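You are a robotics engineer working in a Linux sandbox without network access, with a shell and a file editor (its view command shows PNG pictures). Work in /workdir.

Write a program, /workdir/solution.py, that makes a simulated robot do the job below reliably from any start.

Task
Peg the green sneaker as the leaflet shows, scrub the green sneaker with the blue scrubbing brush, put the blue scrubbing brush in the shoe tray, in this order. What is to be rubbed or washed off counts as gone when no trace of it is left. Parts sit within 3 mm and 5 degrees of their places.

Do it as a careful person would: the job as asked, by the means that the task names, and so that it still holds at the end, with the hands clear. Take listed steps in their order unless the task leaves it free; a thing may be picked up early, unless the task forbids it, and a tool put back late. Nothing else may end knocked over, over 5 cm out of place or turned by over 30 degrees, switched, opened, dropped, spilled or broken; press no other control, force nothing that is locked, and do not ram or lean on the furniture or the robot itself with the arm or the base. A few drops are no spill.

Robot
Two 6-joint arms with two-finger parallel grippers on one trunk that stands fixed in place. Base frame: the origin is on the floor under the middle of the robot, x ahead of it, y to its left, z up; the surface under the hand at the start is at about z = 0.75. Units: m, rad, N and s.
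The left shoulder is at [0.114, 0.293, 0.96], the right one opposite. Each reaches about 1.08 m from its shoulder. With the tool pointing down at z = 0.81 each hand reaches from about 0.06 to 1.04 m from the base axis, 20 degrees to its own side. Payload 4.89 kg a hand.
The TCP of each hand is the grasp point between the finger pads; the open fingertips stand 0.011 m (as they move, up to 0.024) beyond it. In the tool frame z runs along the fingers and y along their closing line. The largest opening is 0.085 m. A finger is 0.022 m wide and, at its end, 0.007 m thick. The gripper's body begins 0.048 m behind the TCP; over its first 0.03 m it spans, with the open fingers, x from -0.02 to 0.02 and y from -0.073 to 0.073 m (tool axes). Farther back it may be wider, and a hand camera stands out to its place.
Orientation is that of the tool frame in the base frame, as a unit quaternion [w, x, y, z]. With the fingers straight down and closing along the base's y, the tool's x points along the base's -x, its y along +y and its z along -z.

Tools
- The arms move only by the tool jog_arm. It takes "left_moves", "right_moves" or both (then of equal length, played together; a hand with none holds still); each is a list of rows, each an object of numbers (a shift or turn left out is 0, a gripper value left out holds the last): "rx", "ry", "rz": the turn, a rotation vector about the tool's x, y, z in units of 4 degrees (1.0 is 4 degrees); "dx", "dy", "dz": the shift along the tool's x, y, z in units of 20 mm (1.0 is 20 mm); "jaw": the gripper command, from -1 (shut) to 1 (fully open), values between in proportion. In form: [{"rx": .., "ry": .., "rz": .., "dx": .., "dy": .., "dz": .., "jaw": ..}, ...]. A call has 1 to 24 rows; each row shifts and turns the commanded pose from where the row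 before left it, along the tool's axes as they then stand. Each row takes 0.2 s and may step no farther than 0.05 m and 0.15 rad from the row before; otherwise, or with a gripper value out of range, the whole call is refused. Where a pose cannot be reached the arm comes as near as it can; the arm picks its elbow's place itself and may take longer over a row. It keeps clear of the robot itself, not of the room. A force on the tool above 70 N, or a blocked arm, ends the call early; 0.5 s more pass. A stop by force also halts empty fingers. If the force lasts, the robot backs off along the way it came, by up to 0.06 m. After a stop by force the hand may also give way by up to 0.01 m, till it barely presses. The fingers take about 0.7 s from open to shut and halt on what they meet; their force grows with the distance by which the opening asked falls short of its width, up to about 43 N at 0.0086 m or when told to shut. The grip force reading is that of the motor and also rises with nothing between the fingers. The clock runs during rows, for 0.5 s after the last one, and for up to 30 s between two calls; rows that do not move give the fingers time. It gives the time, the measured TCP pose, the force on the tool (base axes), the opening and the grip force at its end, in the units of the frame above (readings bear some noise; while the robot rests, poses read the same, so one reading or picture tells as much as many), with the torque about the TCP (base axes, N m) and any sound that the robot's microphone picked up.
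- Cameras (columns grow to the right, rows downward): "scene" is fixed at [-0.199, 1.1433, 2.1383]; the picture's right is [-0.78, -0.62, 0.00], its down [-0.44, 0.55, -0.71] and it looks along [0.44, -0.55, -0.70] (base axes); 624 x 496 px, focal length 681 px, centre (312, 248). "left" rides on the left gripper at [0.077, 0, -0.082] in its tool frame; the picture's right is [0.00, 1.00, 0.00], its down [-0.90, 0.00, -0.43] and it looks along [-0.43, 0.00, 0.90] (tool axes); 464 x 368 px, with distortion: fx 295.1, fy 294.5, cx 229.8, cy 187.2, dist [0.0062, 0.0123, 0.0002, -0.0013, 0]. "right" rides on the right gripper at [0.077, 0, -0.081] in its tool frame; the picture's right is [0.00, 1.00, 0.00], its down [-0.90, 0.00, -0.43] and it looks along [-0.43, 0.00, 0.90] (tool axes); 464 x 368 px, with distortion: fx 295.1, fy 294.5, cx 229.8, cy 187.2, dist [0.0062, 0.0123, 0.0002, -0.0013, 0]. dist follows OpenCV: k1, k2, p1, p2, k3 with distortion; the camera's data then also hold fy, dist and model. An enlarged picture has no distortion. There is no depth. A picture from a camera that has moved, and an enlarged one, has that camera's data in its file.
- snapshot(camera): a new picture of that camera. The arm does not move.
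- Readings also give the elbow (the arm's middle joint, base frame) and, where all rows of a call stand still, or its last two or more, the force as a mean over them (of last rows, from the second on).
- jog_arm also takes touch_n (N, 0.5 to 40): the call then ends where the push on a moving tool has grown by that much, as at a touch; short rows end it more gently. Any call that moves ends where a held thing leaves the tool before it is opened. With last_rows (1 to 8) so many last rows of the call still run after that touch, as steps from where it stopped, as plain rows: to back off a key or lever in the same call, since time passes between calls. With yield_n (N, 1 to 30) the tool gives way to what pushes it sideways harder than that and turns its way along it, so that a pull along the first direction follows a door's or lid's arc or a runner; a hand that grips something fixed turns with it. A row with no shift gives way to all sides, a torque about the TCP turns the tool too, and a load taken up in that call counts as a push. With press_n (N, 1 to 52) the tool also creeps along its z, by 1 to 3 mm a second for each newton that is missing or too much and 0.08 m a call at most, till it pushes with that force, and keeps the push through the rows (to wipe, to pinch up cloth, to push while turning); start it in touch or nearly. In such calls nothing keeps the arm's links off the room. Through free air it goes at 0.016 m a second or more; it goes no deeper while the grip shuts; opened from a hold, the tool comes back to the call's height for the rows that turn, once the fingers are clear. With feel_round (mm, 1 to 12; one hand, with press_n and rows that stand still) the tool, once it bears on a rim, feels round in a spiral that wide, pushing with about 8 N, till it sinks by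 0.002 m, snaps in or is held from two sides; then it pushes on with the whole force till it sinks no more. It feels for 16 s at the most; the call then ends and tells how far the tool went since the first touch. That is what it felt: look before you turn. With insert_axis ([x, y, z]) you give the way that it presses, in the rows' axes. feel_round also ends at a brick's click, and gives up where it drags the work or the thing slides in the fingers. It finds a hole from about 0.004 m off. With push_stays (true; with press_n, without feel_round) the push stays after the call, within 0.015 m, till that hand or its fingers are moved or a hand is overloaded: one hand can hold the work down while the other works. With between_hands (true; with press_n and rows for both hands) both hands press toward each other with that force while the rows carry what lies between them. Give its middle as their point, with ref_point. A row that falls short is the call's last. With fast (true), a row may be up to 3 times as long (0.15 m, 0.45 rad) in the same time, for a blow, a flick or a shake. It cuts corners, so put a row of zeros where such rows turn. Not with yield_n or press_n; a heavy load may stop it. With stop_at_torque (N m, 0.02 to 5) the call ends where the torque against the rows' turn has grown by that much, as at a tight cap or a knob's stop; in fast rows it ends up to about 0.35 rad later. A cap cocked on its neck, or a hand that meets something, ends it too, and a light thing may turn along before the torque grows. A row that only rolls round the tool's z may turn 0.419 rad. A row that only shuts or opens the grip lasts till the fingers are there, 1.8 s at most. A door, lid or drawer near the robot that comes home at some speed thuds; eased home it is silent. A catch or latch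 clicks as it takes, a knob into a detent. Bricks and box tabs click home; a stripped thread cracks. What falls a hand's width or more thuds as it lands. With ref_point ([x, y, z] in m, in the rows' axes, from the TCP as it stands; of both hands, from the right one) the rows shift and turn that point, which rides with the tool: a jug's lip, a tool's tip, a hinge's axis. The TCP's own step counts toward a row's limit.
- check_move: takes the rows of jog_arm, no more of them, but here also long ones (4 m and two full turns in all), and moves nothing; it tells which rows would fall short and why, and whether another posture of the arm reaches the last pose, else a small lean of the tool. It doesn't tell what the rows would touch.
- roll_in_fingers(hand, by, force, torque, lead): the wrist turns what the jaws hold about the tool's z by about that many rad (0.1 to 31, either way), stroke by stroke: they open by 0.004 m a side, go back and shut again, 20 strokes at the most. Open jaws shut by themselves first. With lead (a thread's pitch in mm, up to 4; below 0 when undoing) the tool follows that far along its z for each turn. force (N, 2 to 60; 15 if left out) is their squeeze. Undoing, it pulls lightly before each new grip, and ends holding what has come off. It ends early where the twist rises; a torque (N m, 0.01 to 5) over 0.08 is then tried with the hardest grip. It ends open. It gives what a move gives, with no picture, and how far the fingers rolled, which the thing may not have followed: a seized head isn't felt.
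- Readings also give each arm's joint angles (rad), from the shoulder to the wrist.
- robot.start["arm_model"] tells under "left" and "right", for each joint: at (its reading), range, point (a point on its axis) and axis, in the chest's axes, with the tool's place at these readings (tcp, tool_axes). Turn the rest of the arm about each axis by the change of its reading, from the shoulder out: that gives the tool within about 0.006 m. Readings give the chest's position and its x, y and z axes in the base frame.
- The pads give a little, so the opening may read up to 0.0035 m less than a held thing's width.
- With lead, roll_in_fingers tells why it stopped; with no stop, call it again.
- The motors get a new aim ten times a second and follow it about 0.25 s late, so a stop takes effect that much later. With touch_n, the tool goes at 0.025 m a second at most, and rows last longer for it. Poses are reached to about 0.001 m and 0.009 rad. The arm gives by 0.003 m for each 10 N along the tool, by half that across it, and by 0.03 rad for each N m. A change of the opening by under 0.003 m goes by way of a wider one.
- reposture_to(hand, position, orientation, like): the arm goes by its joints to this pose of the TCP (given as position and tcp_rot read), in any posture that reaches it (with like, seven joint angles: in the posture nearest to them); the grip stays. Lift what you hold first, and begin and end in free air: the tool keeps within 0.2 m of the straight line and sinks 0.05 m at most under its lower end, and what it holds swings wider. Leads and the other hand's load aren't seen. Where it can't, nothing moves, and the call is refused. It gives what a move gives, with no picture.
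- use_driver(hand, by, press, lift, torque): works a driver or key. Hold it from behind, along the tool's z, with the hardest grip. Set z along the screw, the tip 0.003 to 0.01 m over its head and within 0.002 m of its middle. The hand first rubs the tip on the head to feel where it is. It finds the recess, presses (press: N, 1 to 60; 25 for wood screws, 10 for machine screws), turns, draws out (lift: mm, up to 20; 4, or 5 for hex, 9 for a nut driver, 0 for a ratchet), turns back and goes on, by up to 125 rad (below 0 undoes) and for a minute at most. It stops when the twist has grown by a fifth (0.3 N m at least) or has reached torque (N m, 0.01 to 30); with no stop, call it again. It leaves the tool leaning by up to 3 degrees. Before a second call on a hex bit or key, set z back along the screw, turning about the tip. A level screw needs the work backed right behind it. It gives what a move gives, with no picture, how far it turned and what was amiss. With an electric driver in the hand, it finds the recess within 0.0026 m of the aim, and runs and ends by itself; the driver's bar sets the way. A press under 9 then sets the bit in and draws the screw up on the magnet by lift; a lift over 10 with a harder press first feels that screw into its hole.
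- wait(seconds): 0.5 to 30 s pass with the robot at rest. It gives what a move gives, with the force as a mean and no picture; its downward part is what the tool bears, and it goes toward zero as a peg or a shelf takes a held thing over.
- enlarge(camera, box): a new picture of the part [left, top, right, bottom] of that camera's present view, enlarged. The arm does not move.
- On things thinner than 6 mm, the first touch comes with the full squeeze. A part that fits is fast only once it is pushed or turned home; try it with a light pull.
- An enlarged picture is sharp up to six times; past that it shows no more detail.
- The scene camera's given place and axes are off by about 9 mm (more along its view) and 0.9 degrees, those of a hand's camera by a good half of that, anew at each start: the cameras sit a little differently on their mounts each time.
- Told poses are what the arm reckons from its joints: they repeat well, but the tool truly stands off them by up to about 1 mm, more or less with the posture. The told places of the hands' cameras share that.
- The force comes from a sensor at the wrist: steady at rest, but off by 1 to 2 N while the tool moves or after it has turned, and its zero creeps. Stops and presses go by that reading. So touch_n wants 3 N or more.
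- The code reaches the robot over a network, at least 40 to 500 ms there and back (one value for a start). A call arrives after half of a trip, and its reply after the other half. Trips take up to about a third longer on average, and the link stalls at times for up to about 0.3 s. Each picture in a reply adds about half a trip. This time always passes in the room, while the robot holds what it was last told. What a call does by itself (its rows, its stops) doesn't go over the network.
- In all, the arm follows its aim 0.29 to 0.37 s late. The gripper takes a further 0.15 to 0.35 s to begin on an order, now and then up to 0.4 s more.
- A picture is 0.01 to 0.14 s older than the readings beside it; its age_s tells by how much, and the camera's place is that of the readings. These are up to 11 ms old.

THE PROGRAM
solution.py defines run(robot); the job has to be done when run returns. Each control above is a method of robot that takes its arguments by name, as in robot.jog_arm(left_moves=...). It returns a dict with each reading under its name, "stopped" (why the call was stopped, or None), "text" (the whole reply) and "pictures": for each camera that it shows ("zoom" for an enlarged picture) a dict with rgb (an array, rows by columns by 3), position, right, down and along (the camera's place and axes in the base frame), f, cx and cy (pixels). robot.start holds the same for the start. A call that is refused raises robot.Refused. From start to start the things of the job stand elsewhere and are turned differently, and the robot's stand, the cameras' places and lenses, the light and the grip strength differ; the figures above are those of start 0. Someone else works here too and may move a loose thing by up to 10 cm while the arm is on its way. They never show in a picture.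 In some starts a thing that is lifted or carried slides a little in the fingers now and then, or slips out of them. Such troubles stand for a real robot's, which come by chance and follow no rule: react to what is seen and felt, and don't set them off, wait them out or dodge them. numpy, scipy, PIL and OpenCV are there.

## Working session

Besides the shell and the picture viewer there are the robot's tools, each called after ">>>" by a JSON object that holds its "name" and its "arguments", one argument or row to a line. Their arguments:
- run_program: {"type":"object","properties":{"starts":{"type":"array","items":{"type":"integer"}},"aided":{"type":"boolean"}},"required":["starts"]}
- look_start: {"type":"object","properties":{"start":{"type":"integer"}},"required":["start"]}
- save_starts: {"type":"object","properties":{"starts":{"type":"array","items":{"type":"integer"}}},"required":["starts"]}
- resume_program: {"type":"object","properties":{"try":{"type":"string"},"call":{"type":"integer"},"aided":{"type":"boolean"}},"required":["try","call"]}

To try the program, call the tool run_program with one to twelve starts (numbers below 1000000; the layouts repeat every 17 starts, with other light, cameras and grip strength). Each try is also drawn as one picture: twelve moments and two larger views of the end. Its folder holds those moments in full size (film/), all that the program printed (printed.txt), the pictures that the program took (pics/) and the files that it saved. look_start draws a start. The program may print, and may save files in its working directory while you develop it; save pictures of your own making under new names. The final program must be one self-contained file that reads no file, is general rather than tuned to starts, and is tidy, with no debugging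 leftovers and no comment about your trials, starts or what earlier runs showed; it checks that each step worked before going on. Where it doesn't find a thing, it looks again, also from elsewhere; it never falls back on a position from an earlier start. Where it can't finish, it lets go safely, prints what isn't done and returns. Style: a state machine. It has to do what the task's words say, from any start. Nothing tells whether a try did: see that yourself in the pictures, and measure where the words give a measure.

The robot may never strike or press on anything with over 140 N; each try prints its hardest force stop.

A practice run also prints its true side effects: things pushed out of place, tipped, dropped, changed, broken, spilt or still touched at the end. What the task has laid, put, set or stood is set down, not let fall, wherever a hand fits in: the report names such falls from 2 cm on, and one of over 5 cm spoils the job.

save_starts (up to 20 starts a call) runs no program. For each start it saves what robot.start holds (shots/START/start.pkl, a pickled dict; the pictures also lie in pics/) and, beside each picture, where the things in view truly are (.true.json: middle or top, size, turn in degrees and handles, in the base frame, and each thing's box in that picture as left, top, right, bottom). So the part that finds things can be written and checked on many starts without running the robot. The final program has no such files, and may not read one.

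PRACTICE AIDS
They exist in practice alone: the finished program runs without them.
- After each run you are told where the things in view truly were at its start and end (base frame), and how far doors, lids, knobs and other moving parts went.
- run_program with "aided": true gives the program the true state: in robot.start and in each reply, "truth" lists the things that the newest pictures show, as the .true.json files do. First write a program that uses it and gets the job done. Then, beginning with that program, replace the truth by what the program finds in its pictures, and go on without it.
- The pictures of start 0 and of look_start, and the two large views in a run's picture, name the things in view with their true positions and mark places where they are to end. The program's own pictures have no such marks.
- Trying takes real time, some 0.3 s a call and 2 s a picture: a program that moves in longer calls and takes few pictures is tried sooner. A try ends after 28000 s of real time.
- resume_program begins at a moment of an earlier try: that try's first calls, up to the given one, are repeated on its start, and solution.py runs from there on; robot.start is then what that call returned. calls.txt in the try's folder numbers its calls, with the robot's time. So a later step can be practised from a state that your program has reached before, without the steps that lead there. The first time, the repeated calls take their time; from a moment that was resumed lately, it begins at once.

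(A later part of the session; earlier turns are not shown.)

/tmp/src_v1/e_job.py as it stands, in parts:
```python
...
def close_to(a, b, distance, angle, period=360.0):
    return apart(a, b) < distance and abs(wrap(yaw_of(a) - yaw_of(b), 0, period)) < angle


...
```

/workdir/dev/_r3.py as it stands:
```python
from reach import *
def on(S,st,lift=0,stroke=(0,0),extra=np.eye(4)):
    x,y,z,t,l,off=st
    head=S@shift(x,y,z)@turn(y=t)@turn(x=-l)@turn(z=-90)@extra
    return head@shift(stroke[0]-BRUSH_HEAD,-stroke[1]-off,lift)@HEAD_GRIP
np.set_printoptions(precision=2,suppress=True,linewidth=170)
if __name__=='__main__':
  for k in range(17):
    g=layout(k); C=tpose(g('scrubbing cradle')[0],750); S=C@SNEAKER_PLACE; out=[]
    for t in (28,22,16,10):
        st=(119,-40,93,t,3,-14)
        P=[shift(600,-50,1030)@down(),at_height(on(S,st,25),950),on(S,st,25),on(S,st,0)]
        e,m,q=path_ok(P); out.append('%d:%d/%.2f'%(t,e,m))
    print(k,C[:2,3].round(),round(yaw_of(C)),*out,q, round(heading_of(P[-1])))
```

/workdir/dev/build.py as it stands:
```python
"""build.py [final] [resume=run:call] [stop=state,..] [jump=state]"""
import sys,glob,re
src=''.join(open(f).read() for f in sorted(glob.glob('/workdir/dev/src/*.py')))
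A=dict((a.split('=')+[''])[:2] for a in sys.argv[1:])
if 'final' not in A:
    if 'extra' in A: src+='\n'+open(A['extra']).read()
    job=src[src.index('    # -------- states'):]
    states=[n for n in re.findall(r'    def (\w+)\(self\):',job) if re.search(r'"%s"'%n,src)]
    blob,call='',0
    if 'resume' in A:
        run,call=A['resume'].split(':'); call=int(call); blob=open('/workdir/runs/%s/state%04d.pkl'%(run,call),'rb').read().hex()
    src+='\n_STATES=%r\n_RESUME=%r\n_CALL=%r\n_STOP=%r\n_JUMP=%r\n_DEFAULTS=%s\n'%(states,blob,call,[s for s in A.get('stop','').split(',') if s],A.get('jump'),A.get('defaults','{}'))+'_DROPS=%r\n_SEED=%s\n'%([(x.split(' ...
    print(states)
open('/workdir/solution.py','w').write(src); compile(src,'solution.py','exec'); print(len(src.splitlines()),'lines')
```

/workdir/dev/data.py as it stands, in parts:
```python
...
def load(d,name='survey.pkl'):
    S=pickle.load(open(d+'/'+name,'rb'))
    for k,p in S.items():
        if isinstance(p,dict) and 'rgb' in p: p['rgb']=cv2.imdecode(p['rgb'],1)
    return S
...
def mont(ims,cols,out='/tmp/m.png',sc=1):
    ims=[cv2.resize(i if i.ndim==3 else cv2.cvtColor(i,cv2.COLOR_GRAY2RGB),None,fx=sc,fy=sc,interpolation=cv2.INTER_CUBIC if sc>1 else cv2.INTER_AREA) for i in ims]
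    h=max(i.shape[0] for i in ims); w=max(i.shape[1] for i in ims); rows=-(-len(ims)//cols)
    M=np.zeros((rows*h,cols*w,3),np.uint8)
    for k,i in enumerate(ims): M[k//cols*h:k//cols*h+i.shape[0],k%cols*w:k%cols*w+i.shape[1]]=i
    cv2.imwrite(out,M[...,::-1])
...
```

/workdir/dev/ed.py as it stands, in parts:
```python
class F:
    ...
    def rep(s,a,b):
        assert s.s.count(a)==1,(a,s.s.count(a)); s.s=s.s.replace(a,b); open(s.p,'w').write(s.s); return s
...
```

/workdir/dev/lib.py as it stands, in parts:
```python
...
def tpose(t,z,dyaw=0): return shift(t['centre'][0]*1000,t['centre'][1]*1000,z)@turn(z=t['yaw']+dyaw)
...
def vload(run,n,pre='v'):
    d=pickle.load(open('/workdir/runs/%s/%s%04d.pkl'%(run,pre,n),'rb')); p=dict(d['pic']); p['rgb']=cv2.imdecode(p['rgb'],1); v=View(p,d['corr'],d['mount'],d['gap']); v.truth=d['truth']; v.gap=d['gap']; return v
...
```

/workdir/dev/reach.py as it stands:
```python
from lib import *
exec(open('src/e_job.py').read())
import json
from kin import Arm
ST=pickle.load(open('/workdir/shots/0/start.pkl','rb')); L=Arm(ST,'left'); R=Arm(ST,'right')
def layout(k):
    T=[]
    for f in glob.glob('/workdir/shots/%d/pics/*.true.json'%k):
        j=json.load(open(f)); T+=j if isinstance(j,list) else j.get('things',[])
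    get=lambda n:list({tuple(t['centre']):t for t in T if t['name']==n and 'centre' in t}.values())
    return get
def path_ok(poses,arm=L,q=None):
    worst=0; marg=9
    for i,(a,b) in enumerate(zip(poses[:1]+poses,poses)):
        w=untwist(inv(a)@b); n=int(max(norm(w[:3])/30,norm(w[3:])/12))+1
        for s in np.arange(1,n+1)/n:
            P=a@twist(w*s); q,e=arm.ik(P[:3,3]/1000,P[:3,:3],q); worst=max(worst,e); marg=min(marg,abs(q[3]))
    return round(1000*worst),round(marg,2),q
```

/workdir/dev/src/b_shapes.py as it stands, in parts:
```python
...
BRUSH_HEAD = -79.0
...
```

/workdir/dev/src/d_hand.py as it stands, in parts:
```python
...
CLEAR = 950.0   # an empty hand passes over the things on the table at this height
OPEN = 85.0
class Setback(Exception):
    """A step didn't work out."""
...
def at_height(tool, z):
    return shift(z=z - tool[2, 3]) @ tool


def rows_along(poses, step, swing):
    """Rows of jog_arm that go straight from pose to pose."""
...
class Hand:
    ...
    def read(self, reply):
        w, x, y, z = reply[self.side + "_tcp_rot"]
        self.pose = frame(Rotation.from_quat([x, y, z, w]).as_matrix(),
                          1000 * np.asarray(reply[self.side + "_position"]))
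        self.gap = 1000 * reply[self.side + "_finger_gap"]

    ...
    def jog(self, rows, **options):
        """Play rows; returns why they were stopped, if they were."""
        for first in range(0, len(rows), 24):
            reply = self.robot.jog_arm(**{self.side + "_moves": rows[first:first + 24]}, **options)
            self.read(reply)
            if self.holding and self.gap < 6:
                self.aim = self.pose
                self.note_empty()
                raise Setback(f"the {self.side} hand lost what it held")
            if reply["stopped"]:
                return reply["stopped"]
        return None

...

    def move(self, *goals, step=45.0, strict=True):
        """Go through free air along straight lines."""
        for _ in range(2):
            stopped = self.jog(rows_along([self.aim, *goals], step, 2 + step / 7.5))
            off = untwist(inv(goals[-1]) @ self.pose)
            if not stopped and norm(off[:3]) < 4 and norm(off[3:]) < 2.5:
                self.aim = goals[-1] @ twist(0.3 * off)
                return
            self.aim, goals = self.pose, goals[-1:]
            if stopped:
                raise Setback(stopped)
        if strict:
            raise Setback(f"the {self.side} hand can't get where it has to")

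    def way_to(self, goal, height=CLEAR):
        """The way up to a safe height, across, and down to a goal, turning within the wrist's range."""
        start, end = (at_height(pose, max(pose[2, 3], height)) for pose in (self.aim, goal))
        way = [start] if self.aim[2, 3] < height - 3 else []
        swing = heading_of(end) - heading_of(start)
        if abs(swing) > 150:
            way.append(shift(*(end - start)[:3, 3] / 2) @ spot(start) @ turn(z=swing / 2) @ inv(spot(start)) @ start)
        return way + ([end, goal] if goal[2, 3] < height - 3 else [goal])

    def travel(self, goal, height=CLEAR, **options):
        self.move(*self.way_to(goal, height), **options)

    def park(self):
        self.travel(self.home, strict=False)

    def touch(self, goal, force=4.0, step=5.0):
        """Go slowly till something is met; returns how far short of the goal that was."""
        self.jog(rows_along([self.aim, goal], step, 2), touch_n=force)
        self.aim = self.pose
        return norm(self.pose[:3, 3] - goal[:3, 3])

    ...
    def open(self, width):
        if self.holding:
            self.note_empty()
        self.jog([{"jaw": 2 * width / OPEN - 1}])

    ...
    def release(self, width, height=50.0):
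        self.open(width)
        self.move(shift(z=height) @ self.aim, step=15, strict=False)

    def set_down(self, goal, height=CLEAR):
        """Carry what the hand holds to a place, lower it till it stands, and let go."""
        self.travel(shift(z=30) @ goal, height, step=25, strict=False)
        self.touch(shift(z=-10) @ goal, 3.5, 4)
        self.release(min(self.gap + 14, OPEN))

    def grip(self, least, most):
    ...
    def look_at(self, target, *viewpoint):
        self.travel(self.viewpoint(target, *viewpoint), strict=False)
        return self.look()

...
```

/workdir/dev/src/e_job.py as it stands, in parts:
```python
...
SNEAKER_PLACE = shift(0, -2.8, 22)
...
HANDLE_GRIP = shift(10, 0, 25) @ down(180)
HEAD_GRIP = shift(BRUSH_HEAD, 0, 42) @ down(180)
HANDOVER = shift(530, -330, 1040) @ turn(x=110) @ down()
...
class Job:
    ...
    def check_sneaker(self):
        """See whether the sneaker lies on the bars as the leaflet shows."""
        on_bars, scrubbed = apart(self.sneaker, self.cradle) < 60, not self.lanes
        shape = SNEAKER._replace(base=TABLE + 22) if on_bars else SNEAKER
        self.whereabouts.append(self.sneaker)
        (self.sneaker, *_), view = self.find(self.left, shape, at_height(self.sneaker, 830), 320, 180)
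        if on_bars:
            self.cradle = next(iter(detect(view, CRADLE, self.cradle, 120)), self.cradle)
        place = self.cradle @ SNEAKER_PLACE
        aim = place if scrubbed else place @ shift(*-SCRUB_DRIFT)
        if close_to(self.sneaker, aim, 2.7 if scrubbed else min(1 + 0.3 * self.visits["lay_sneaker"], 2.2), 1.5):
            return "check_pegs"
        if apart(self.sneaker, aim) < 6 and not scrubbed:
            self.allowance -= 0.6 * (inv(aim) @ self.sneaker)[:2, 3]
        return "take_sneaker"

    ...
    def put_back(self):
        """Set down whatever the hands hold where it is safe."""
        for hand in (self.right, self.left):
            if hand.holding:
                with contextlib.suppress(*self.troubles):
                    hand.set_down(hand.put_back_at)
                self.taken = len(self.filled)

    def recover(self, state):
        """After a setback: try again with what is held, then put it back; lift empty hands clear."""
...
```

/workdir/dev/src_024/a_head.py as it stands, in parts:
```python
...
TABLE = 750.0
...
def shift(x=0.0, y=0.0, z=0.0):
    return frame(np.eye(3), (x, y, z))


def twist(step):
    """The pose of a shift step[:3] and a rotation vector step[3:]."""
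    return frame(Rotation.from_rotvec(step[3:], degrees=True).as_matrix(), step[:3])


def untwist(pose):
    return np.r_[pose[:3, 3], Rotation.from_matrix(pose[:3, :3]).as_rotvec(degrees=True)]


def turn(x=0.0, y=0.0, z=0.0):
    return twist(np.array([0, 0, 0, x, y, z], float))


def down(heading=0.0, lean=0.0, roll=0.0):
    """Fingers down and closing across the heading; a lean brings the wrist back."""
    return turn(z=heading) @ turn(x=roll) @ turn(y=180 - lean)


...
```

```bash
cd /workdir/dev; cat > _r4.py <<'E'
from _r3 import *
for k in (2,6,10,13,9):
    g=layout(k); C=tpose(g('scrubbing cradle')[0],750); S=C@SNEAKER_PLACE
    for pitch in (0,10,15,20):
      out=[]
      for t in (28,24,20):
        st=(119,-40,93,t,3,-14); G=shift(z=15)@turn(y=pitch)@shift(z=-15)
        G=G if (on(S,st)@G@shift(z=-100))[0,3]<(on(S,st)@shift(z=-100))[0,3]+1e-6 else inv(G)
        r=[]
        for lift in (0,9,25):
            P=[shift(600,-50,1030)@down(),on(S,st,lift)@G]
            e,m,q=path_ok(P); r.append('%.2f'%m)
        out.append('%d: %s'%(t,' '.join(r)))
      print(k,'pitch',pitch,' | '.join(out),untwist(G)[4], on(S,st,25)[2,3].round())
E
python _r4.py
```

```text
2 pitch 0 28: 0.03 0.03 0.03 | 24: 0.31 0.21 0.03 | 20: 0.48 0.43 0.32 0.0 923.0
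2 pitch 10 28: 0.55 0.50 0.39 | 24: 0.66 0.62 0.55 | 20: 0.76 0.73 0.67 -9.999999999999996 923.0
2 pitch 15 28: 0.69 0.65 0.58 | 24: 0.79 0.75 0.69 | 20: 0.87 0.84 0.79 -15.000000000000002 923.0
2 pitch 20 28: 0.82 0.78 0.72 | 24: 0.89 0.86 0.81 | 20: 0.97 0.94 0.90 -20.0 923.0
6 pitch 0 28: 0.23 0.03 0.03 | 24: 0.45 0.38 0.24 | 20: 0.59 0.55 0.46 0.0 923.0
6 pitch 10 28: 0.61 0.56 0.46 | 24: 0.72 0.68 0.61 | 20: 0.82 0.79 0.73 -9.999999999999996 923.0
6 pitch 15 28: 0.73 0.69 0.62 | 24: 0.83 0.80 0.73 | 20: 0.91 0.89 0.84 -15.000000000000002 923.0
6 pitch 20 28: 0.84 0.81 0.74 | 24: 0.92 0.90 0.84 | 20: 1.00 0.98 0.93 -20.0 923.0
10 pitch 0 28: 0.38 0.30 0.03 | 24: 0.53 0.48 0.37 | 20: 0.65 0.61 0.53 0.0 923.0
10 pitch 10 28: 0.70 0.66 0.59 | 24: 0.80 0.76 0.70 | 20: 0.88 0.85 0.80 -9.999999999999996 923.0
10 pitch 15 28: 0.82 0.79 0.73 | 24: 0.90 0.87 0.82 | 20: 0.98 0.95 0.90 -15.000000000000002 923.0
10 pitch 20 28: 0.93 0.90 0.84 | 24: 1.00 0.97 0.92 | 20: 1.07 1.04 1.00 -20.0 923.0
13 pitch 0 28: 0.67 0.63 0.54 | 24: 0.77 0.73 0.67 | 20: 0.86 0.83 0.77 0.0 923.0
13 pitch 10 28: 0.89 0.85 0.79 | 24: 0.97 0.94 0.88 | 20: 1.04 1.01 0.97 -9.999999999999996 923.0
13 pitch 15 28: 0.98 0.95 0.90 | 24: 1.05 1.03 0.98 | 20: 1.12 1.10 1.06 -15.000000000000002 923.0
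13 pitch 20 28: 1.07 1.04 0.99 | 24: 1.13 1.11 1.07 | 20: 1.18 1.18 1.14 -20.0 923.0
9 pitch 0 28: 1.18 1.18 1.18 | 24: 1.18 1.18 1.18 | 20: 1.18 1.18 1.18 0.0 923.0
9 pitch 10 28: 1.18 1.18 1.18 | 24: 1.18 1.18 1.18 | 20: 1.18 1.18 1.18 -9.999999999999996 923.0
9 pitch 15 28: 1.18 1.18 1.18 | 24: 1.18 1.18 1.18 | 20: 1.18 1.18 1.18 -15.000000000000002 923.0
9 pitch 20 28: 1.18 1.18 1.18 | 24: 1.18 1.18 1.18 | 20: 1.18 1.18 1.18 -20.0 923.0
```

```bash
cd /workdir/dev; cp /workdir/solution.py /tmp/sol_keep.py; cat > /workdir/solution.py <<'E'
def run(robot):
    r=robot.jog_arm(left_moves=[{"dx":-2.0}]*24)
    print({k:v for k,v in r.items() if not k.startswith(('left','right','truth'))})
    r=robot.jog_arm(left_moves=[{"dx":2.0}]*4)
    print({k:v for k,v in r.items() if not k.startswith(('left','right','truth'))})
E
```

```text
(no output)
```

>>> {"name": "run_program", "arguments": {
  "starts": [0],
  "aided": true
}}

```text
start 0: the program ran to its end; ended at 5 s after 2 calls; force stops 0; side effects: none; picture: runs/030_start0/film.png
truly, at the start (base frame, m): scrubbing cradle middle [0.615, 0.115, 0.779], turned -90.0 degrees; rest bar middle [0.789, 0.208, 0.763], turned 5.0 degrees; rest bar middle [0.842, 0.213, 0.763], turned 5.0 degrees; holding peg middle [0.888, 0.283, 0.802], turned -85.0 degrees; holding peg middle [0.894, 0.218, 0.802], turned -85.0 degrees; holding peg middle [0.9, 0.153, 0.802], turned -85.0 degrees; green sneaker middle [0.66, 0.446, 0.804], turned 0.0 degrees; blue scrubbing brush middle [0.575, -0.393, 0.765], turned -106.0 degrees; new stud middle [0.578, 0.623, 0.776], turned -90.0 degrees; shoe tray middle [0.66, 0.445, 0.756], turned -90.0 degrees; new stud middle [0.632, 0.623, 0.776], turned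 -90.0 degrees; worn stud middle [0.593, 0.813, 0.91], turned -90.0 degrees; new stud middle [0.578, 0.677, 0.776], turned -90.0 degrees
truly, at the end (base frame, m): scrubbing cradle middle [0.615, 0.115, 0.779], turned -90.0 degrees; rest bar middle [0.789, 0.208, 0.763], turned 5.0 degrees; rest bar middle [0.842, 0.213, 0.763], turned 5.0 degrees; holding peg middle [0.888, 0.283, 0.802], turned -85.0 degrees; holding peg middle [0.894, 0.218, 0.802], turned -85.0 degrees; holding peg middle [0.9, 0.153, 0.802], turned -85.0 degrees; green sneaker middle [0.66, 0.446, 0.804], turned 0.0 degrees; blue scrubbing brush middle [0.575, -0.393, 0.765], turned -106.0 degrees; shoe tray middle [0.66, 0.445, 0.756], turned -90.0 degrees; new stud middle [0.632, 0.623, 0.776], turned -90.0 degrees; new stud middle [0.578, 0.623, 0.776], turned -90.0 degrees; worn stud middle [0.643, 0.813, 0.91], turned -90.0 degrees; new stud middle [0.632, 0.677, 0.776], turned -90.0 degrees; worn stud middle [0.593, 0.813, 0.91], turned -90.0 degrees; stud block middle [0.605, 0.65, 0.759], turned -90.0 degrees
{'stopped': None, 'text': "t: 3.0\nleft_position: [0.8646, 0.4531, 1.1501]\nleft_tcp_rot: [0.001, 0.0, 1.0, 0.0]\nleft_contact_force: [-0.3, 0.0, 0.3]\nleft_moment: [-0.01, -0.03, 0.0]\nleft_finger_gap: 0.0851\nleft_grip_force: 0.1\nleft_joint angles: [-0.209, 1.004, 0.0, 0.023, 1.028, 1.571, -0.209]\nleft_elbow: [0.4117, 0.4869, 1.1889]\nleft hand out of reach, approached as far as the arm can: row 10 (row 10: joint 3 at its end (1 is at the shoulder); short by 0.016 m and 0.0 rad)\nright_position: [0.4718, -0.0507, 1.1253]\nright_tcp_rot: [0.0, 0.0, 1.0, 0.0]\nright_contact_force: [-0.4, 0.2, -0.2]\nright_moment: [-0.03, -0.07, -0.01]\nright_finger_gap: 0.0851\nright_grip_force: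 0.0\nright_joint angles: [0.487, 0.106, 0.0, 1.504, 1.611, 1.571, 0.487]\nright_elbow: [0.096, -0.393, 1.3831]\nleft joints allow a turn about the tool's z of: [2.793, -3.142]\nchest position: [-0.0, 0.0001, 0.96]\nchest axes: [[1.0, -0.0001, 0.0001], [0.0001, 1.0, 0.0], [-0.0001, 0.0, 1.0]]", 't': 3.0, 'chest position': [-0.0, 0.0001, 0.96], 'chest axes': [[1.0, -0.0001, 0.0001], [0.0001, 1.0, 0.0], [-0.0001, 0.0, 1.0]], 'pictures': {}}
{'stopped': None, 'text': "t: 4.7\nleft_position: [0.7036, 0.4532, 1.1498]\nleft_tcp_rot: [0.002, 0.0, 1.0, 0.0]\nleft_contact_force: [0.3, 0.1, -0.3]\nleft_moment: [-0.01, 0.05, -0.01]\nleft_finger_gap: 0.0851\nleft_grip_force: 0.0\nleft_joint angles: [-0.262, 0.333, 0.0, 1.162, 1.497, 1.569, -0.262]\nleft_elbow: [0.196, 0.449, 1.3619]\nright_position: [0.4717, -0.0504, 1.1252]\nright_tcp_rot: [0.0, 0.0, 1.0, 0.0]\nright_contact_force: [0.2, 0.2, -0.3]\nright_moment: [-0.03, -0.01, 0.0]\nright_finger_gap: 0.0851\nright_grip_force: 0.1\nright_joint angles: [0.487, 0.106, 0.0, 1.504, 1.611, 1.571, 0.487]\nright_elbow: [0.096, -0.393, 1.3831]\nleft joints allow a turn about the tool's z of: [2.793, -3.316]\nchest position: [-0.0, 0.0001, 0.96]\nchest axes: [[1.0, 0.0001, 0.0], [-0.0001, 1.0, -0.0001], [0.0, 0.0001, 1.0]]", 't': 4.7, 'chest position': [-0.0, 0.0001, 0.96], 'chest axes': [[1.0, 0.0001, 0.0], [-0.0001, 1.0, -0.0001], [0.0, 0.0001, 1.0]], 'pictures': {}}
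```

```bash
cd /workdir/dev; cat ed.py; python - <<'E'
exec(open('/workdir/dev/ed.py').read())
d=F('d')
d.rep('''            if reply["stopped"]:
                return reply["stopped"]
        return None''','''            if reply["stopped"] or "out of reach" in reply["text"]:
                return reply["stopped"]
        return None''')
d.rep('''        """Play rows; returns why they were stopped, if they were."""''','''        """Play rows as far as the arm reaches; returns why they were stopped, if they were."""''')
s=open('/workdir/dev/src/d_hand.py').read()
a=s.index('    def move(self'); b=s.index('    def way_to')
s=s[:a]+'''    def move(self, *goals, step=45.0, within=0.0):
        """Go through free air along straight lines; a corner just out of reach is cut."""
        for _ in range(len(goals) + 1):
            stopped = self.jog(rows_along([self.aim, *goals], step, 2 + step / 7.5))
            off = untwist(inv(goals[-1]) @ self.pose)
            if not stopped and norm(off[:3]) < 4 and norm(off[3:]) < 2.5:
                self.aim = goals[-1] @ twist(0.3 * off)
                return
            self.aim = self.pose
            if stopped:
                raise Setback(stopped)
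            misses = [norm((goal - self.pose)[:3, 3]) for goal in goals]
            if min(misses) > 60:
                break
            goals = goals[np.argmin(misses) + 1:] or goals[-1:]
        if norm(off[:3]) > within:
            raise Setback(f"the {self.side} hand can't get where it has to")

'''+s[b:]
s=s.replace("self.travel(self.home, strict=False)","self.travel(self.home, within=np.inf)")
s=s.replace("step=15, strict=False)","step=15, within=height)")
s=s.replace("height, step=25, strict=False)","height, step=25, within=20)")
s=s.replace("*viewpoint), strict=False)","*viewpoint), within=np.inf)")
open('/workdir/dev/src/d_hand.py','w').write(s)
e=F('e')
e.rep('HEAD_GRIP = shift(BRUSH_HEAD, 0, 42) @ down(180)','HEAD_GRIP = shift(BRUSH_HEAD, 0, 27) @ down(180, 14) @ shift(z=-15)')
e.rep('''        if close_to(self.sneaker, aim, 2.7 if scrubbed else min(1 + 0.3 * self.visits["lay_sneaker"], 2.2), 1.5):''',
'''        limits = (2.7, 4) if scrubbed else (min(1 + 0.3 * self.visits["lay_sneaker"], 2.2), 1.5)
        if close_to(self.sneaker, aim, *limits):''')
E
grep -n "strict" src/*.py; sed -n '/def check_sneaker/,/def retrieve_sneaker/p' src/e_job.py
```

```text
class F:
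    def __init__(s,name): import glob; s.p=glob.glob('/workdir/dev/src/%s_*.py'%name)[0]; s.s=open(s.p).read()
    def rep(s,a,b):
        assert s.s.count(a)==1,(a,s.s.count(a)); s.s=s.s.replace(a,b); open(s.p,'w').write(s.s); return s
    def between(s,a,b,new):
        i=s.s.index(a); j=s.s.index(b,i); s.s=s.s[:i]+new+s.s[j:]; open(s.p,'w').write(s.s); return s
    def check_sneaker(self):
        """See whether the sneaker lies on the bars as the leaflet shows."""
        on_bars, scrubbed = apart(self.sneaker, self.cradle) < 60, not self.lanes
        shape = SNEAKER._replace(base=TABLE + 22) if on_bars else SNEAKER
        self.whereabouts.append(self.sneaker)
        (self.sneaker, *_), view = self.find(self.left, shape, at_height(self.sneaker, 830), 320, 180)
        if on_bars:
            self.cradle = next(iter(detect(view, CRADLE, self.cradle, 120)), self.cradle)
        place = self.cradle @ SNEAKER_PLACE
        aim = place if scrubbed else place @ shift(*-SCRUB_DRIFT)
        limits = (2.7, 4) if scrubbed else (min(1 + 0.3 * self.visits["lay_sneaker"], 2.2), 1.5)
        if close_to(self.sneaker, aim, *limits):
            return "check_pegs"
        if apart(self.sneaker, aim) < 6 and not scrubbed:
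            self.allowance -= 0.6 * (inv(aim) @ self.sneaker)[:2, 3]
        return "take_sneaker"

    def retrieve_sneaker(self):
```

```bash
cd /workdir/dev; python - <<'E'
exec(open('/workdir/dev/ed.py').read())
e=F('e')
e.rep('''            with contextlib.suppress(*self.troubles):
                hand.park()
        if state''','''            with contextlib.suppress(*self.troubles):
                if hand.holding:
                    hand.lower(at_height(hand.aim, TABLE))
                hand.park()
        if state''')
d=F('d')
d.rep('''    def set_down(self, goal, height=CLEAR):
        """Carry what the hand holds to a place, lower it till it stands, and let go."""
        self.travel(shift(z=30) @ goal, height, step=25, within=20)
        self.touch(shift(z=-10) @ goal, 3.5, 4)
        self.release(min(self.gap + 14, OPEN))
''','''    def lower(self, goal):
        """Lower what the hand holds till it stands, and let go."""
        self.touch(goal, 3.5, 4)
        self.release(min(self.gap + 14, OPEN))

    def set_down(self, goal, height=CLEAR):
        self.travel(shift(z=30) @ goal, height, step=25, within=20)
        self.lower(shift(z=-10) @ goal)
''')
E
python build.py; ls /workdir/runs/029_start20/z* /workdir/runs/029_start43/z*; ./py <<'E'
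ims=[]
for r in ('029_start20','029_start43'):
    for f in sorted(glob.glob('/workdir/runs/%s/z*.pkl'%r)):
        ims.append(vload(r,int(f[-8:-4]),'z').rgb)
mont(ims,4)
E
```

```text
['survey', 'check_bars', 'take_bar', 'set_bar', 'retrieve_bar', 'check_sneaker', 'retrieve_sneaker', 'take_sneaker', 'lay_sneaker', 'check_pegs', 'take_peg', 'set_peg', 'retrieve_peg', 'stand_peg', 'take_brush', 'hand_over', 'retrieve_brush', 'scrub', 'inspect', 'stow', 'check_tray']
1381 lines
/workdir/runs/029_start20/z0285.pkl
/workdir/runs/029_start20/z0288.pkl
/workdir/runs/029_start20/z0291.pkl
/workdir/runs/029_start20/z0294.pkl
/workdir/runs/029_start43/z0350.pkl
/workdir/runs/029_start43/z0353.pkl
/workdir/runs/029_start43/z0356.pkl
/workdir/runs/029_start43/z0359.pkl
```

View /tmp/m.png

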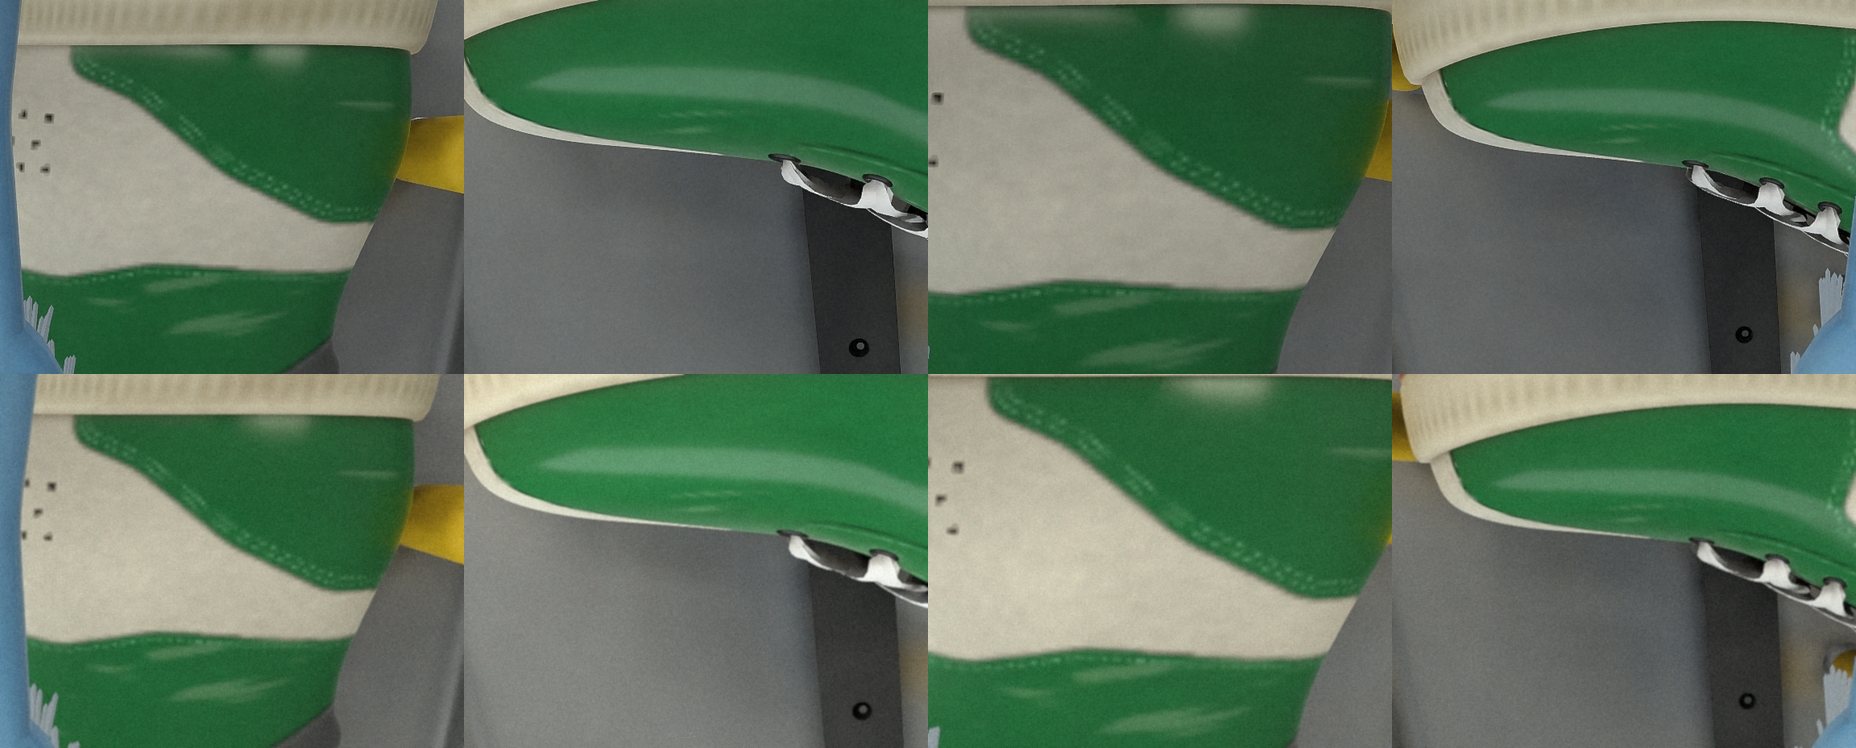

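```bash
cd /workdir/dev; ls -d /workdir/runs/* | sed 's/.*runs.//' | tr '\n' ' '; ls /workdir/runs/02[0-8]*/z*.pkl 2>/dev/null | sed 's/.*runs.//' | tr '\n' ' '; cat v1.py | head -30; ./py <<'E'
T=np.load('shoe2.npz')['T']; print(T.dtype,T.max())
mont([T.astype(np.uint8)],1)
E
```

```text
002_start1 003_start0 004_start0 005_start0 006_start0 007_start0 008_start0 009_start0 010_start0 011_start0 012_start18 012_start19 012_start20 012_start21 012_start22 012_start23 012_start24 012_start26 012_start28 012_start29 012_start32 012_start33 013_start0 014_start0 015_start0 016_start0 017_start0 018_start34 018_start35 018_start36 018_start37 019_start34 019_start35 019_start36 019_start37 020_start38 020_start43 020_start45 020_start53 021_start38 021_start43 021_start45 021_start53 022_start38 022_start43 022_start45 022_start53 023_start28 023_start36 023_start43 023_start45 024_start28 024_start36 024_start43 024_start45 025_start43 026_start43 027_start43 028_start20 028_start23 028_start36 028_start43 029_start20 029_start23 029_start36 029_start43 030_start0 024_start28/z0266.pkl 024_start28/z0269.pkl 024_start28/z0272.pkl 024_start28/z0275.pkl 024_start43/z0279.pkl 024_start43/z0282.pkl 024_start43/z0285.pkl 024_start43/z0288.pkl 024_start45/z0291.pkl 024_start45/z0294.pkl 024_start45/z0297.pkl 024_start45/z0300.pkl from lib import *
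from scipy.interpolate import RBFInterpolator
exec(open('src/e_job.py').read())
P=np.concatenate([np.array(l,float) for l,_ in SNEAKER_LINES[1:]]+[np.array([(127,-36,85),(110,-26,90),(85,-23,95),(55,-20,98),(-137,35,58),(-122,35,71)],float)])
H=RBFInterpolator(P[:,:2],P[:,2],smoothing=5)
xs,ys=np.meshgrid(np.arange(-145,140,1.),np.arange(60,-62,-1.)); G=np.dstack([xs,ys,H(np.c_[xs.ravel(),ys.ravel()]).reshape(xs.shape)])
rows=[]
for run in ('024_start43','024_start45','024_start28'):
    fs=sorted(glob.glob('/workdir/runs/%s/z*.pkl'%run)); n0=int(fs[0][-8:-4])
    st=sorted(glob.glob('/workdir/runs/%s/state*.pkl'%run))[-1]; S=level(pickle.load(open(st,'rb'))[1]['sneaker'],772)
    maps=[];cols=[]
    for f in fs:
        v=vload(run,int(f[-8:-4]),'z'); p,q=fit([v],SNEAKER,S,in_view=0.2); print(run,q,untwist(inv(S)@p))
        c=v.sample(v.project(apply(p,G))); cols.append(c); pal=(c[...,0]+c[...,2])/2/c[...,1]; pal[c[...,2]>1.1*c[...,1]]=np.nan; maps.append(pal)
    for a,b in ((0,2),(1,3)):
        rows.append(cv2.resize((np.nan_to_num(np.where(xs[...,None]<-10,cols[a],cols[b]))**2*255).astype(np.uint8),None,fx=1.8,fy=1.8))
    m=np.fmin(np.where(xs<-10,maps[0],maps[2]),np.where(xs<-10,maps[1],maps[3]))
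    print(np.nanpercentile(m[(xs>25)&(xs<120)&(ys>-45)&(ys<-28)],(10,50,90)),np.nanpercentile(m[(xs>-130)&(xs<-85)&(ys>18)&(ys<42)],(10,50,90)))
    rows.append(cv2.resize(cv2.applyColorMap(np.clip((np.nan_to_num(m)-0.5)*640,0,255).astype(np.uint8),cv2.COLORMAP_TURBO)[...,::-1],None,fx=1.8,fy=1.8))
mont(rows,3)
uint8 241
```

View /tmp/m.png

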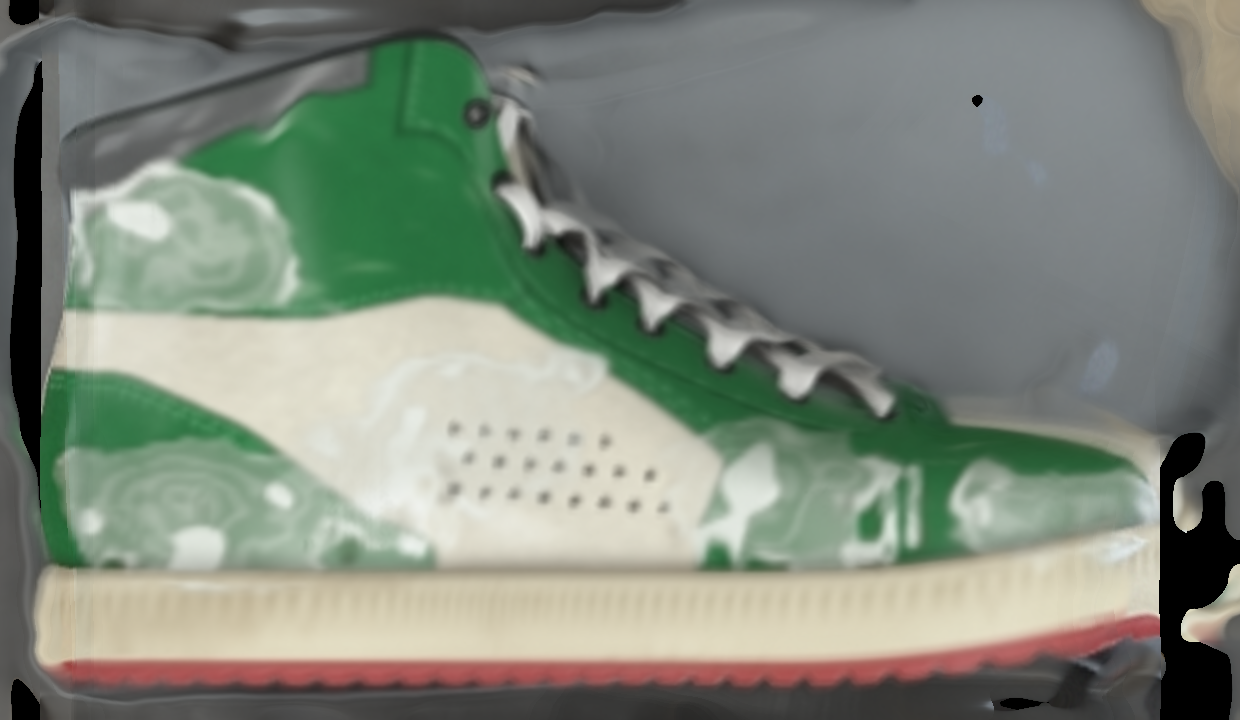

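```bash
cd /workdir/dev; sed -n '/^Lane\|^LANES\|^FOREFOOT/,/^SCRUB_FORCE/p' src_024/e_job.py | head -40; ./py <<'E'
ims=[]
for r in ('024_start28','024_start43','024_start45'):
    for f in sorted(glob.glob('/workdir/runs/%s/z*.pkl'%r))[::2]:
        ims.append(vload(r,int(f[-8:-4]),'z').rgb)
mont(ims[::2]+ims[1::2],3)
E
W=150 ./lg 029_start20 258 282
```

```text
 258 448.4 jog l 8 {'touch_n': 3} [617.7 124.4 914.8] F [0.4,0.0,-0.2] M [-0.01,0.0,-0.05] gap 0.0468 19.6 row 5 (left touch 
 259 454.1 jog l 24 {'press_n': 3.0} [618.2 176.5 906.2] F [0.3,-1.4,3.3] M [-0.06,-0.04,-0.04] gap 0.0468 19.6 
 260 459.2 jog l 21 {'press_n': 3.0} [618.9 236.8 894.7] F [-0.1,-1.1,2.2] M [-0.01,-0.06,-0.03] gap 0.0468 19.2 
 261 460.5 jog l 2 [619.1 241.7 918.1] F [0.0,-0.5,-0.7] M [0.06,-0.02,-0.04] gap 0.0468 19.5 
 262 462.4 jog l 5 [662. 129.9 931.6] F [-0.2,-0.5,-0.5] M [0.08,-0.04,-0.03] gap 0.0468 19.9 
 263 462.4 in_hand BRUSH_DOWN (577.9 127.0 895.3 | yaw 179.0 tilt 6.6) q 0.97 of 10 slid [-2.6 -0.3 -7.6 -0.1 5.5 -0.2]
 264 464.3 jog l 2 [660.9 128.9 916. ] F [0.0,0.1,-0.7] M [0.01,0.01,-0.01] gap 0.0468 19.1 
 265 466.1 jog l 8 {'touch_n': 3} [659.2 127.6 907.5] F [0.1,-0.1,0.6] M [-0.06,-0.04,0.02] gap 0.0468 19.2 row 6 (left touch 
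 266 471.8 jog l 24 {'press_n': 3.0} [653.2 185.9 902. ] F [0.5,-0.8,2.0] M [0.02,0.0,0.0] gap 0.0468 20.2 
 267 474.1 jog l 7 {'press_n': 3.0} [651.7 185.6 902.2] F [-0.5,2.1,3.6] M [-0.06,-0.07,-0.01] gap 0.0468 19.5 
 268 475.4 jog l 2 [652.2 188.1 925.8] F [0.1,-0.3,0.0] M [0.03,-0.01,-0.01] gap 0.0468 19.8 
 269 477.1 jog l 4 [619.8 164.4 930.7] F [0.0,0.0,0.5] M [0.01,-0.01,0.0] gap 0.0468 19.6 
 270 477.1 in_hand BRUSH_DOWN (548.1 156.5 872.3 | yaw -179.2 tilt 14.8) q 0.87 of 10 slid [-4.2 -0.6 -9.2 -0.2 6.7 -0.3]
 271 479.0 jog l 2 [621.5 162.2 915.1] F [0.0,0.3,0.5] M [-0.04,-0.02,0.0] gap 0.0468 19.8 
 272 480.5 jog l 8 {'touch_n': 3} [621.5 161.2 910.3] F [0.4,-0.3,-0.2] M [0.04,0.05,-0.03] gap 0.0468 20.1 row 4 (left touch 
 273 486.2 jog l 24 {'press_n': 3.0} [622.8 220.1 897.3] F [3.5,-0.8,4.2] M [-0.08,0.03,0.06] gap 0.0468 19.5 
 274 491.5 jog l 22 {'press_n': 3.0} [622.1 268.7 882.9] F [-0.6,-0.1,0.9] M [0.06,-0.06,0.01] gap 0.0468 19.8 
 275 492.8 jog l 2 [623.7 282.5 902.9] F [-0.1,-0.9,-0.4] M [0.05,-0.01,-0.01] gap 0.0468 19.9 
 276 494.9 jog l 6 [693.8 212.8 924.5] F [0.1,-0.4,-0.4] M [0.04,0.02,0.0] gap 0.0468 19.6 
 277 494.9 in_hand BRUSH_DOWN (615.7 206.7 874.4 | yaw 179.6 tilt 9.5) q 1.00 of 10 slid [ 1.8 -0. 3.2 0.1 -2.7 -0.1]
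 278 496.8 jog l 2 [693.6 211.1 909.9] F [0.1,0.1,-0.1] M [0.0,0.01,0.0] gap 0.0468 19.2 
 279 498.7 jog l 8 {'touch_n': 3} [693.1 208.6 900.4] F [-0.3,-0.4,0.2] M [0.06,-0.04,0.01] gap 0.0468 19.5 row 6 (left touch 
 280 504.4 jog l 24 {'press_n': 3.0} [694.7 271. 876.3] F [2.1,1.5,3.5] M [0.11,0.03,-0.08] gap 0.0468 19.9 
 281 506.1 jog l 4 {'press_n': 3.0} [694.5 271.3 876.1] F [1.5,1.4,2.7] M [0.11,-0.02,-0.03] gap 0.0468 19.5 
 282 507.4 jog l 2 [694.6 286.2 893.7] F [-0.4,-1.4,-0.1] M [0.11,-0.06,0.02] gap 0.0468 19.6 
 282 507.4 STATE inspect
```

View /tmp/m.png

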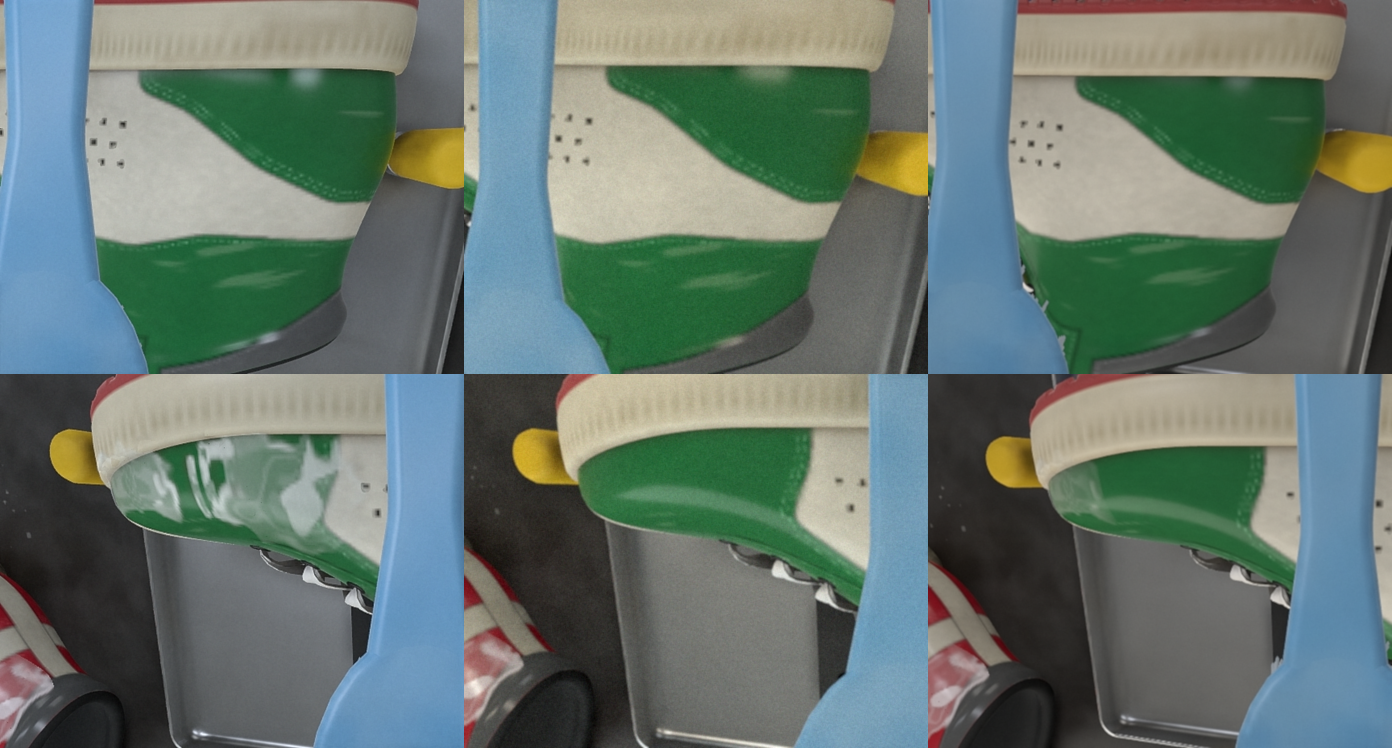

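```bash
cd /workdir/dev; grep -l "shoe2.npz" *.py | head; grep -n "shoe2" *.py | head -5; ./py <<'E'
d=np.load('shoe2.npz'); Z=d['Z']; print(Z.shape, np.nanmax(Z))
np.set_printoptions(precision=1,suppress=True,linewidth=220)
rows=np.arange(100,172,3)
print('row ',rows)
for c in (20,30,40,50,60,75,95,115,140,180,215,250): print(c,Z[rows,c])
E
```

```text
t10.py
t11.py
t10.py:47:np.savez('shoe2.npz',Z=Z,T=T,Zr=Zr)
t11.py:2:d=np.load('shoe2.npz'); Z,T=d['Z'],d['T']; T=cv2.resize(T,None,fx=1.5,fy=1.5); s=6
(180, 310) 867.1629733522436
row  [100 103 106 109 112 115 118 121 124 127 130 133 136 139 142 145 148 151 154 157 160 163 166 169]
20 [817.8 814.  814.  818.4 820.5 821.4 821.7 821.  820.3 820.1 819.8 819.2 818.3 817.5 817.3 817.6 818.2 818.1 817.  815.7 816.  818.9 820.6 820.8]
30 [825.3 824.5 823.8 825.4 826.5 827.  826.9 826.7 826.5 826.1 825.7 825.2 824.7 824.4 824.4 825.3 826.9 827.7 827.6 826.4 826.1 826.5 826.6 826. ]
40 [830.1 830.6 831.  831.  830.9 830.8 830.7 830.4 830.4 830.3 830.2 829.7 828.9 828.3 829.1 830.5 831.3 831.6 831.5 830.6 830.5 830.6 830.6 830. ]
50 [832.8 833.1 833.4 833.6 833.6 833.5 833.5 833.3 833.1 832.7 832.4 832.1 831.5 830.8 831.2 832.7 834.1 834.8 834.3 833.3 833.1 833.2 833.  832.5]
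60 [834.8 835.  835.3 835.5 835.7 835.7 835.4 835.1 834.8 834.5 834.  833.5 832.9 832.7 833.1 834.2 835.2 835.7 835.6 834.8 834.8 834.9 834.7 834.2]
75 [837.6 837.5 837.4 837.2 837.1 836.9 836.6 836.4 836.3 836.1 835.7 835.3 834.9 834.6 834.9 835.9 836.8 837.4 837.4 836.5 836.5 836.6 836.4 835.8]
95 [840.9 840.8 840.7 840.4 840.3 840.  839.4 838.5 838.  837.8 837.5 837.1 836.7 836.3 836.1 836.5 837.9 839.2 839.5 838.4 838.3 838.5 838.4 838. ]
115 [842.8 842.9 843.  843.1 843.1 843.  842.6 842.2 842.  841.7 841.3 840.7 839.7 839.3 840.  841.  842.  842.5 842.7 842.3 842.2 842.  841.7 841.3]
140 [845.2 845.7 846.1 846.4 846.6 846.8 846.8 846.8 846.6 846.4 846.2 845.9 845.2 845.7 846.5 847.5 848.2 848.8 849.  848.9 848.6 848.4 848.1 847.7]
180 [842.8 846.6 849.2 851.1 852.6 853.8 854.8 855.3 855.6 855.8 856.  856.  855.8 855.7 855.9 856.8 858.4 859.7 859.9 859.  858.9 859.  858.9 858.7]
215 [830.9 835.2 839.9 844.9 848.6 851.6 854.3 856.5 858.  858.9 859.3 859.6 859.8 860.1 860.9 862.2 863.2 863.7 863.6 863.5 863.3 862.9 862.4 861.7]
250 [818.  821.6 825.3 833.2 843.3 847.  849.4 851.7 853.6 854.7 855.2 855.7 856.5 857.8 859.  859.5 859.3 858.8 858.7 858.7 858.5 858.  857.3 857.7]
```

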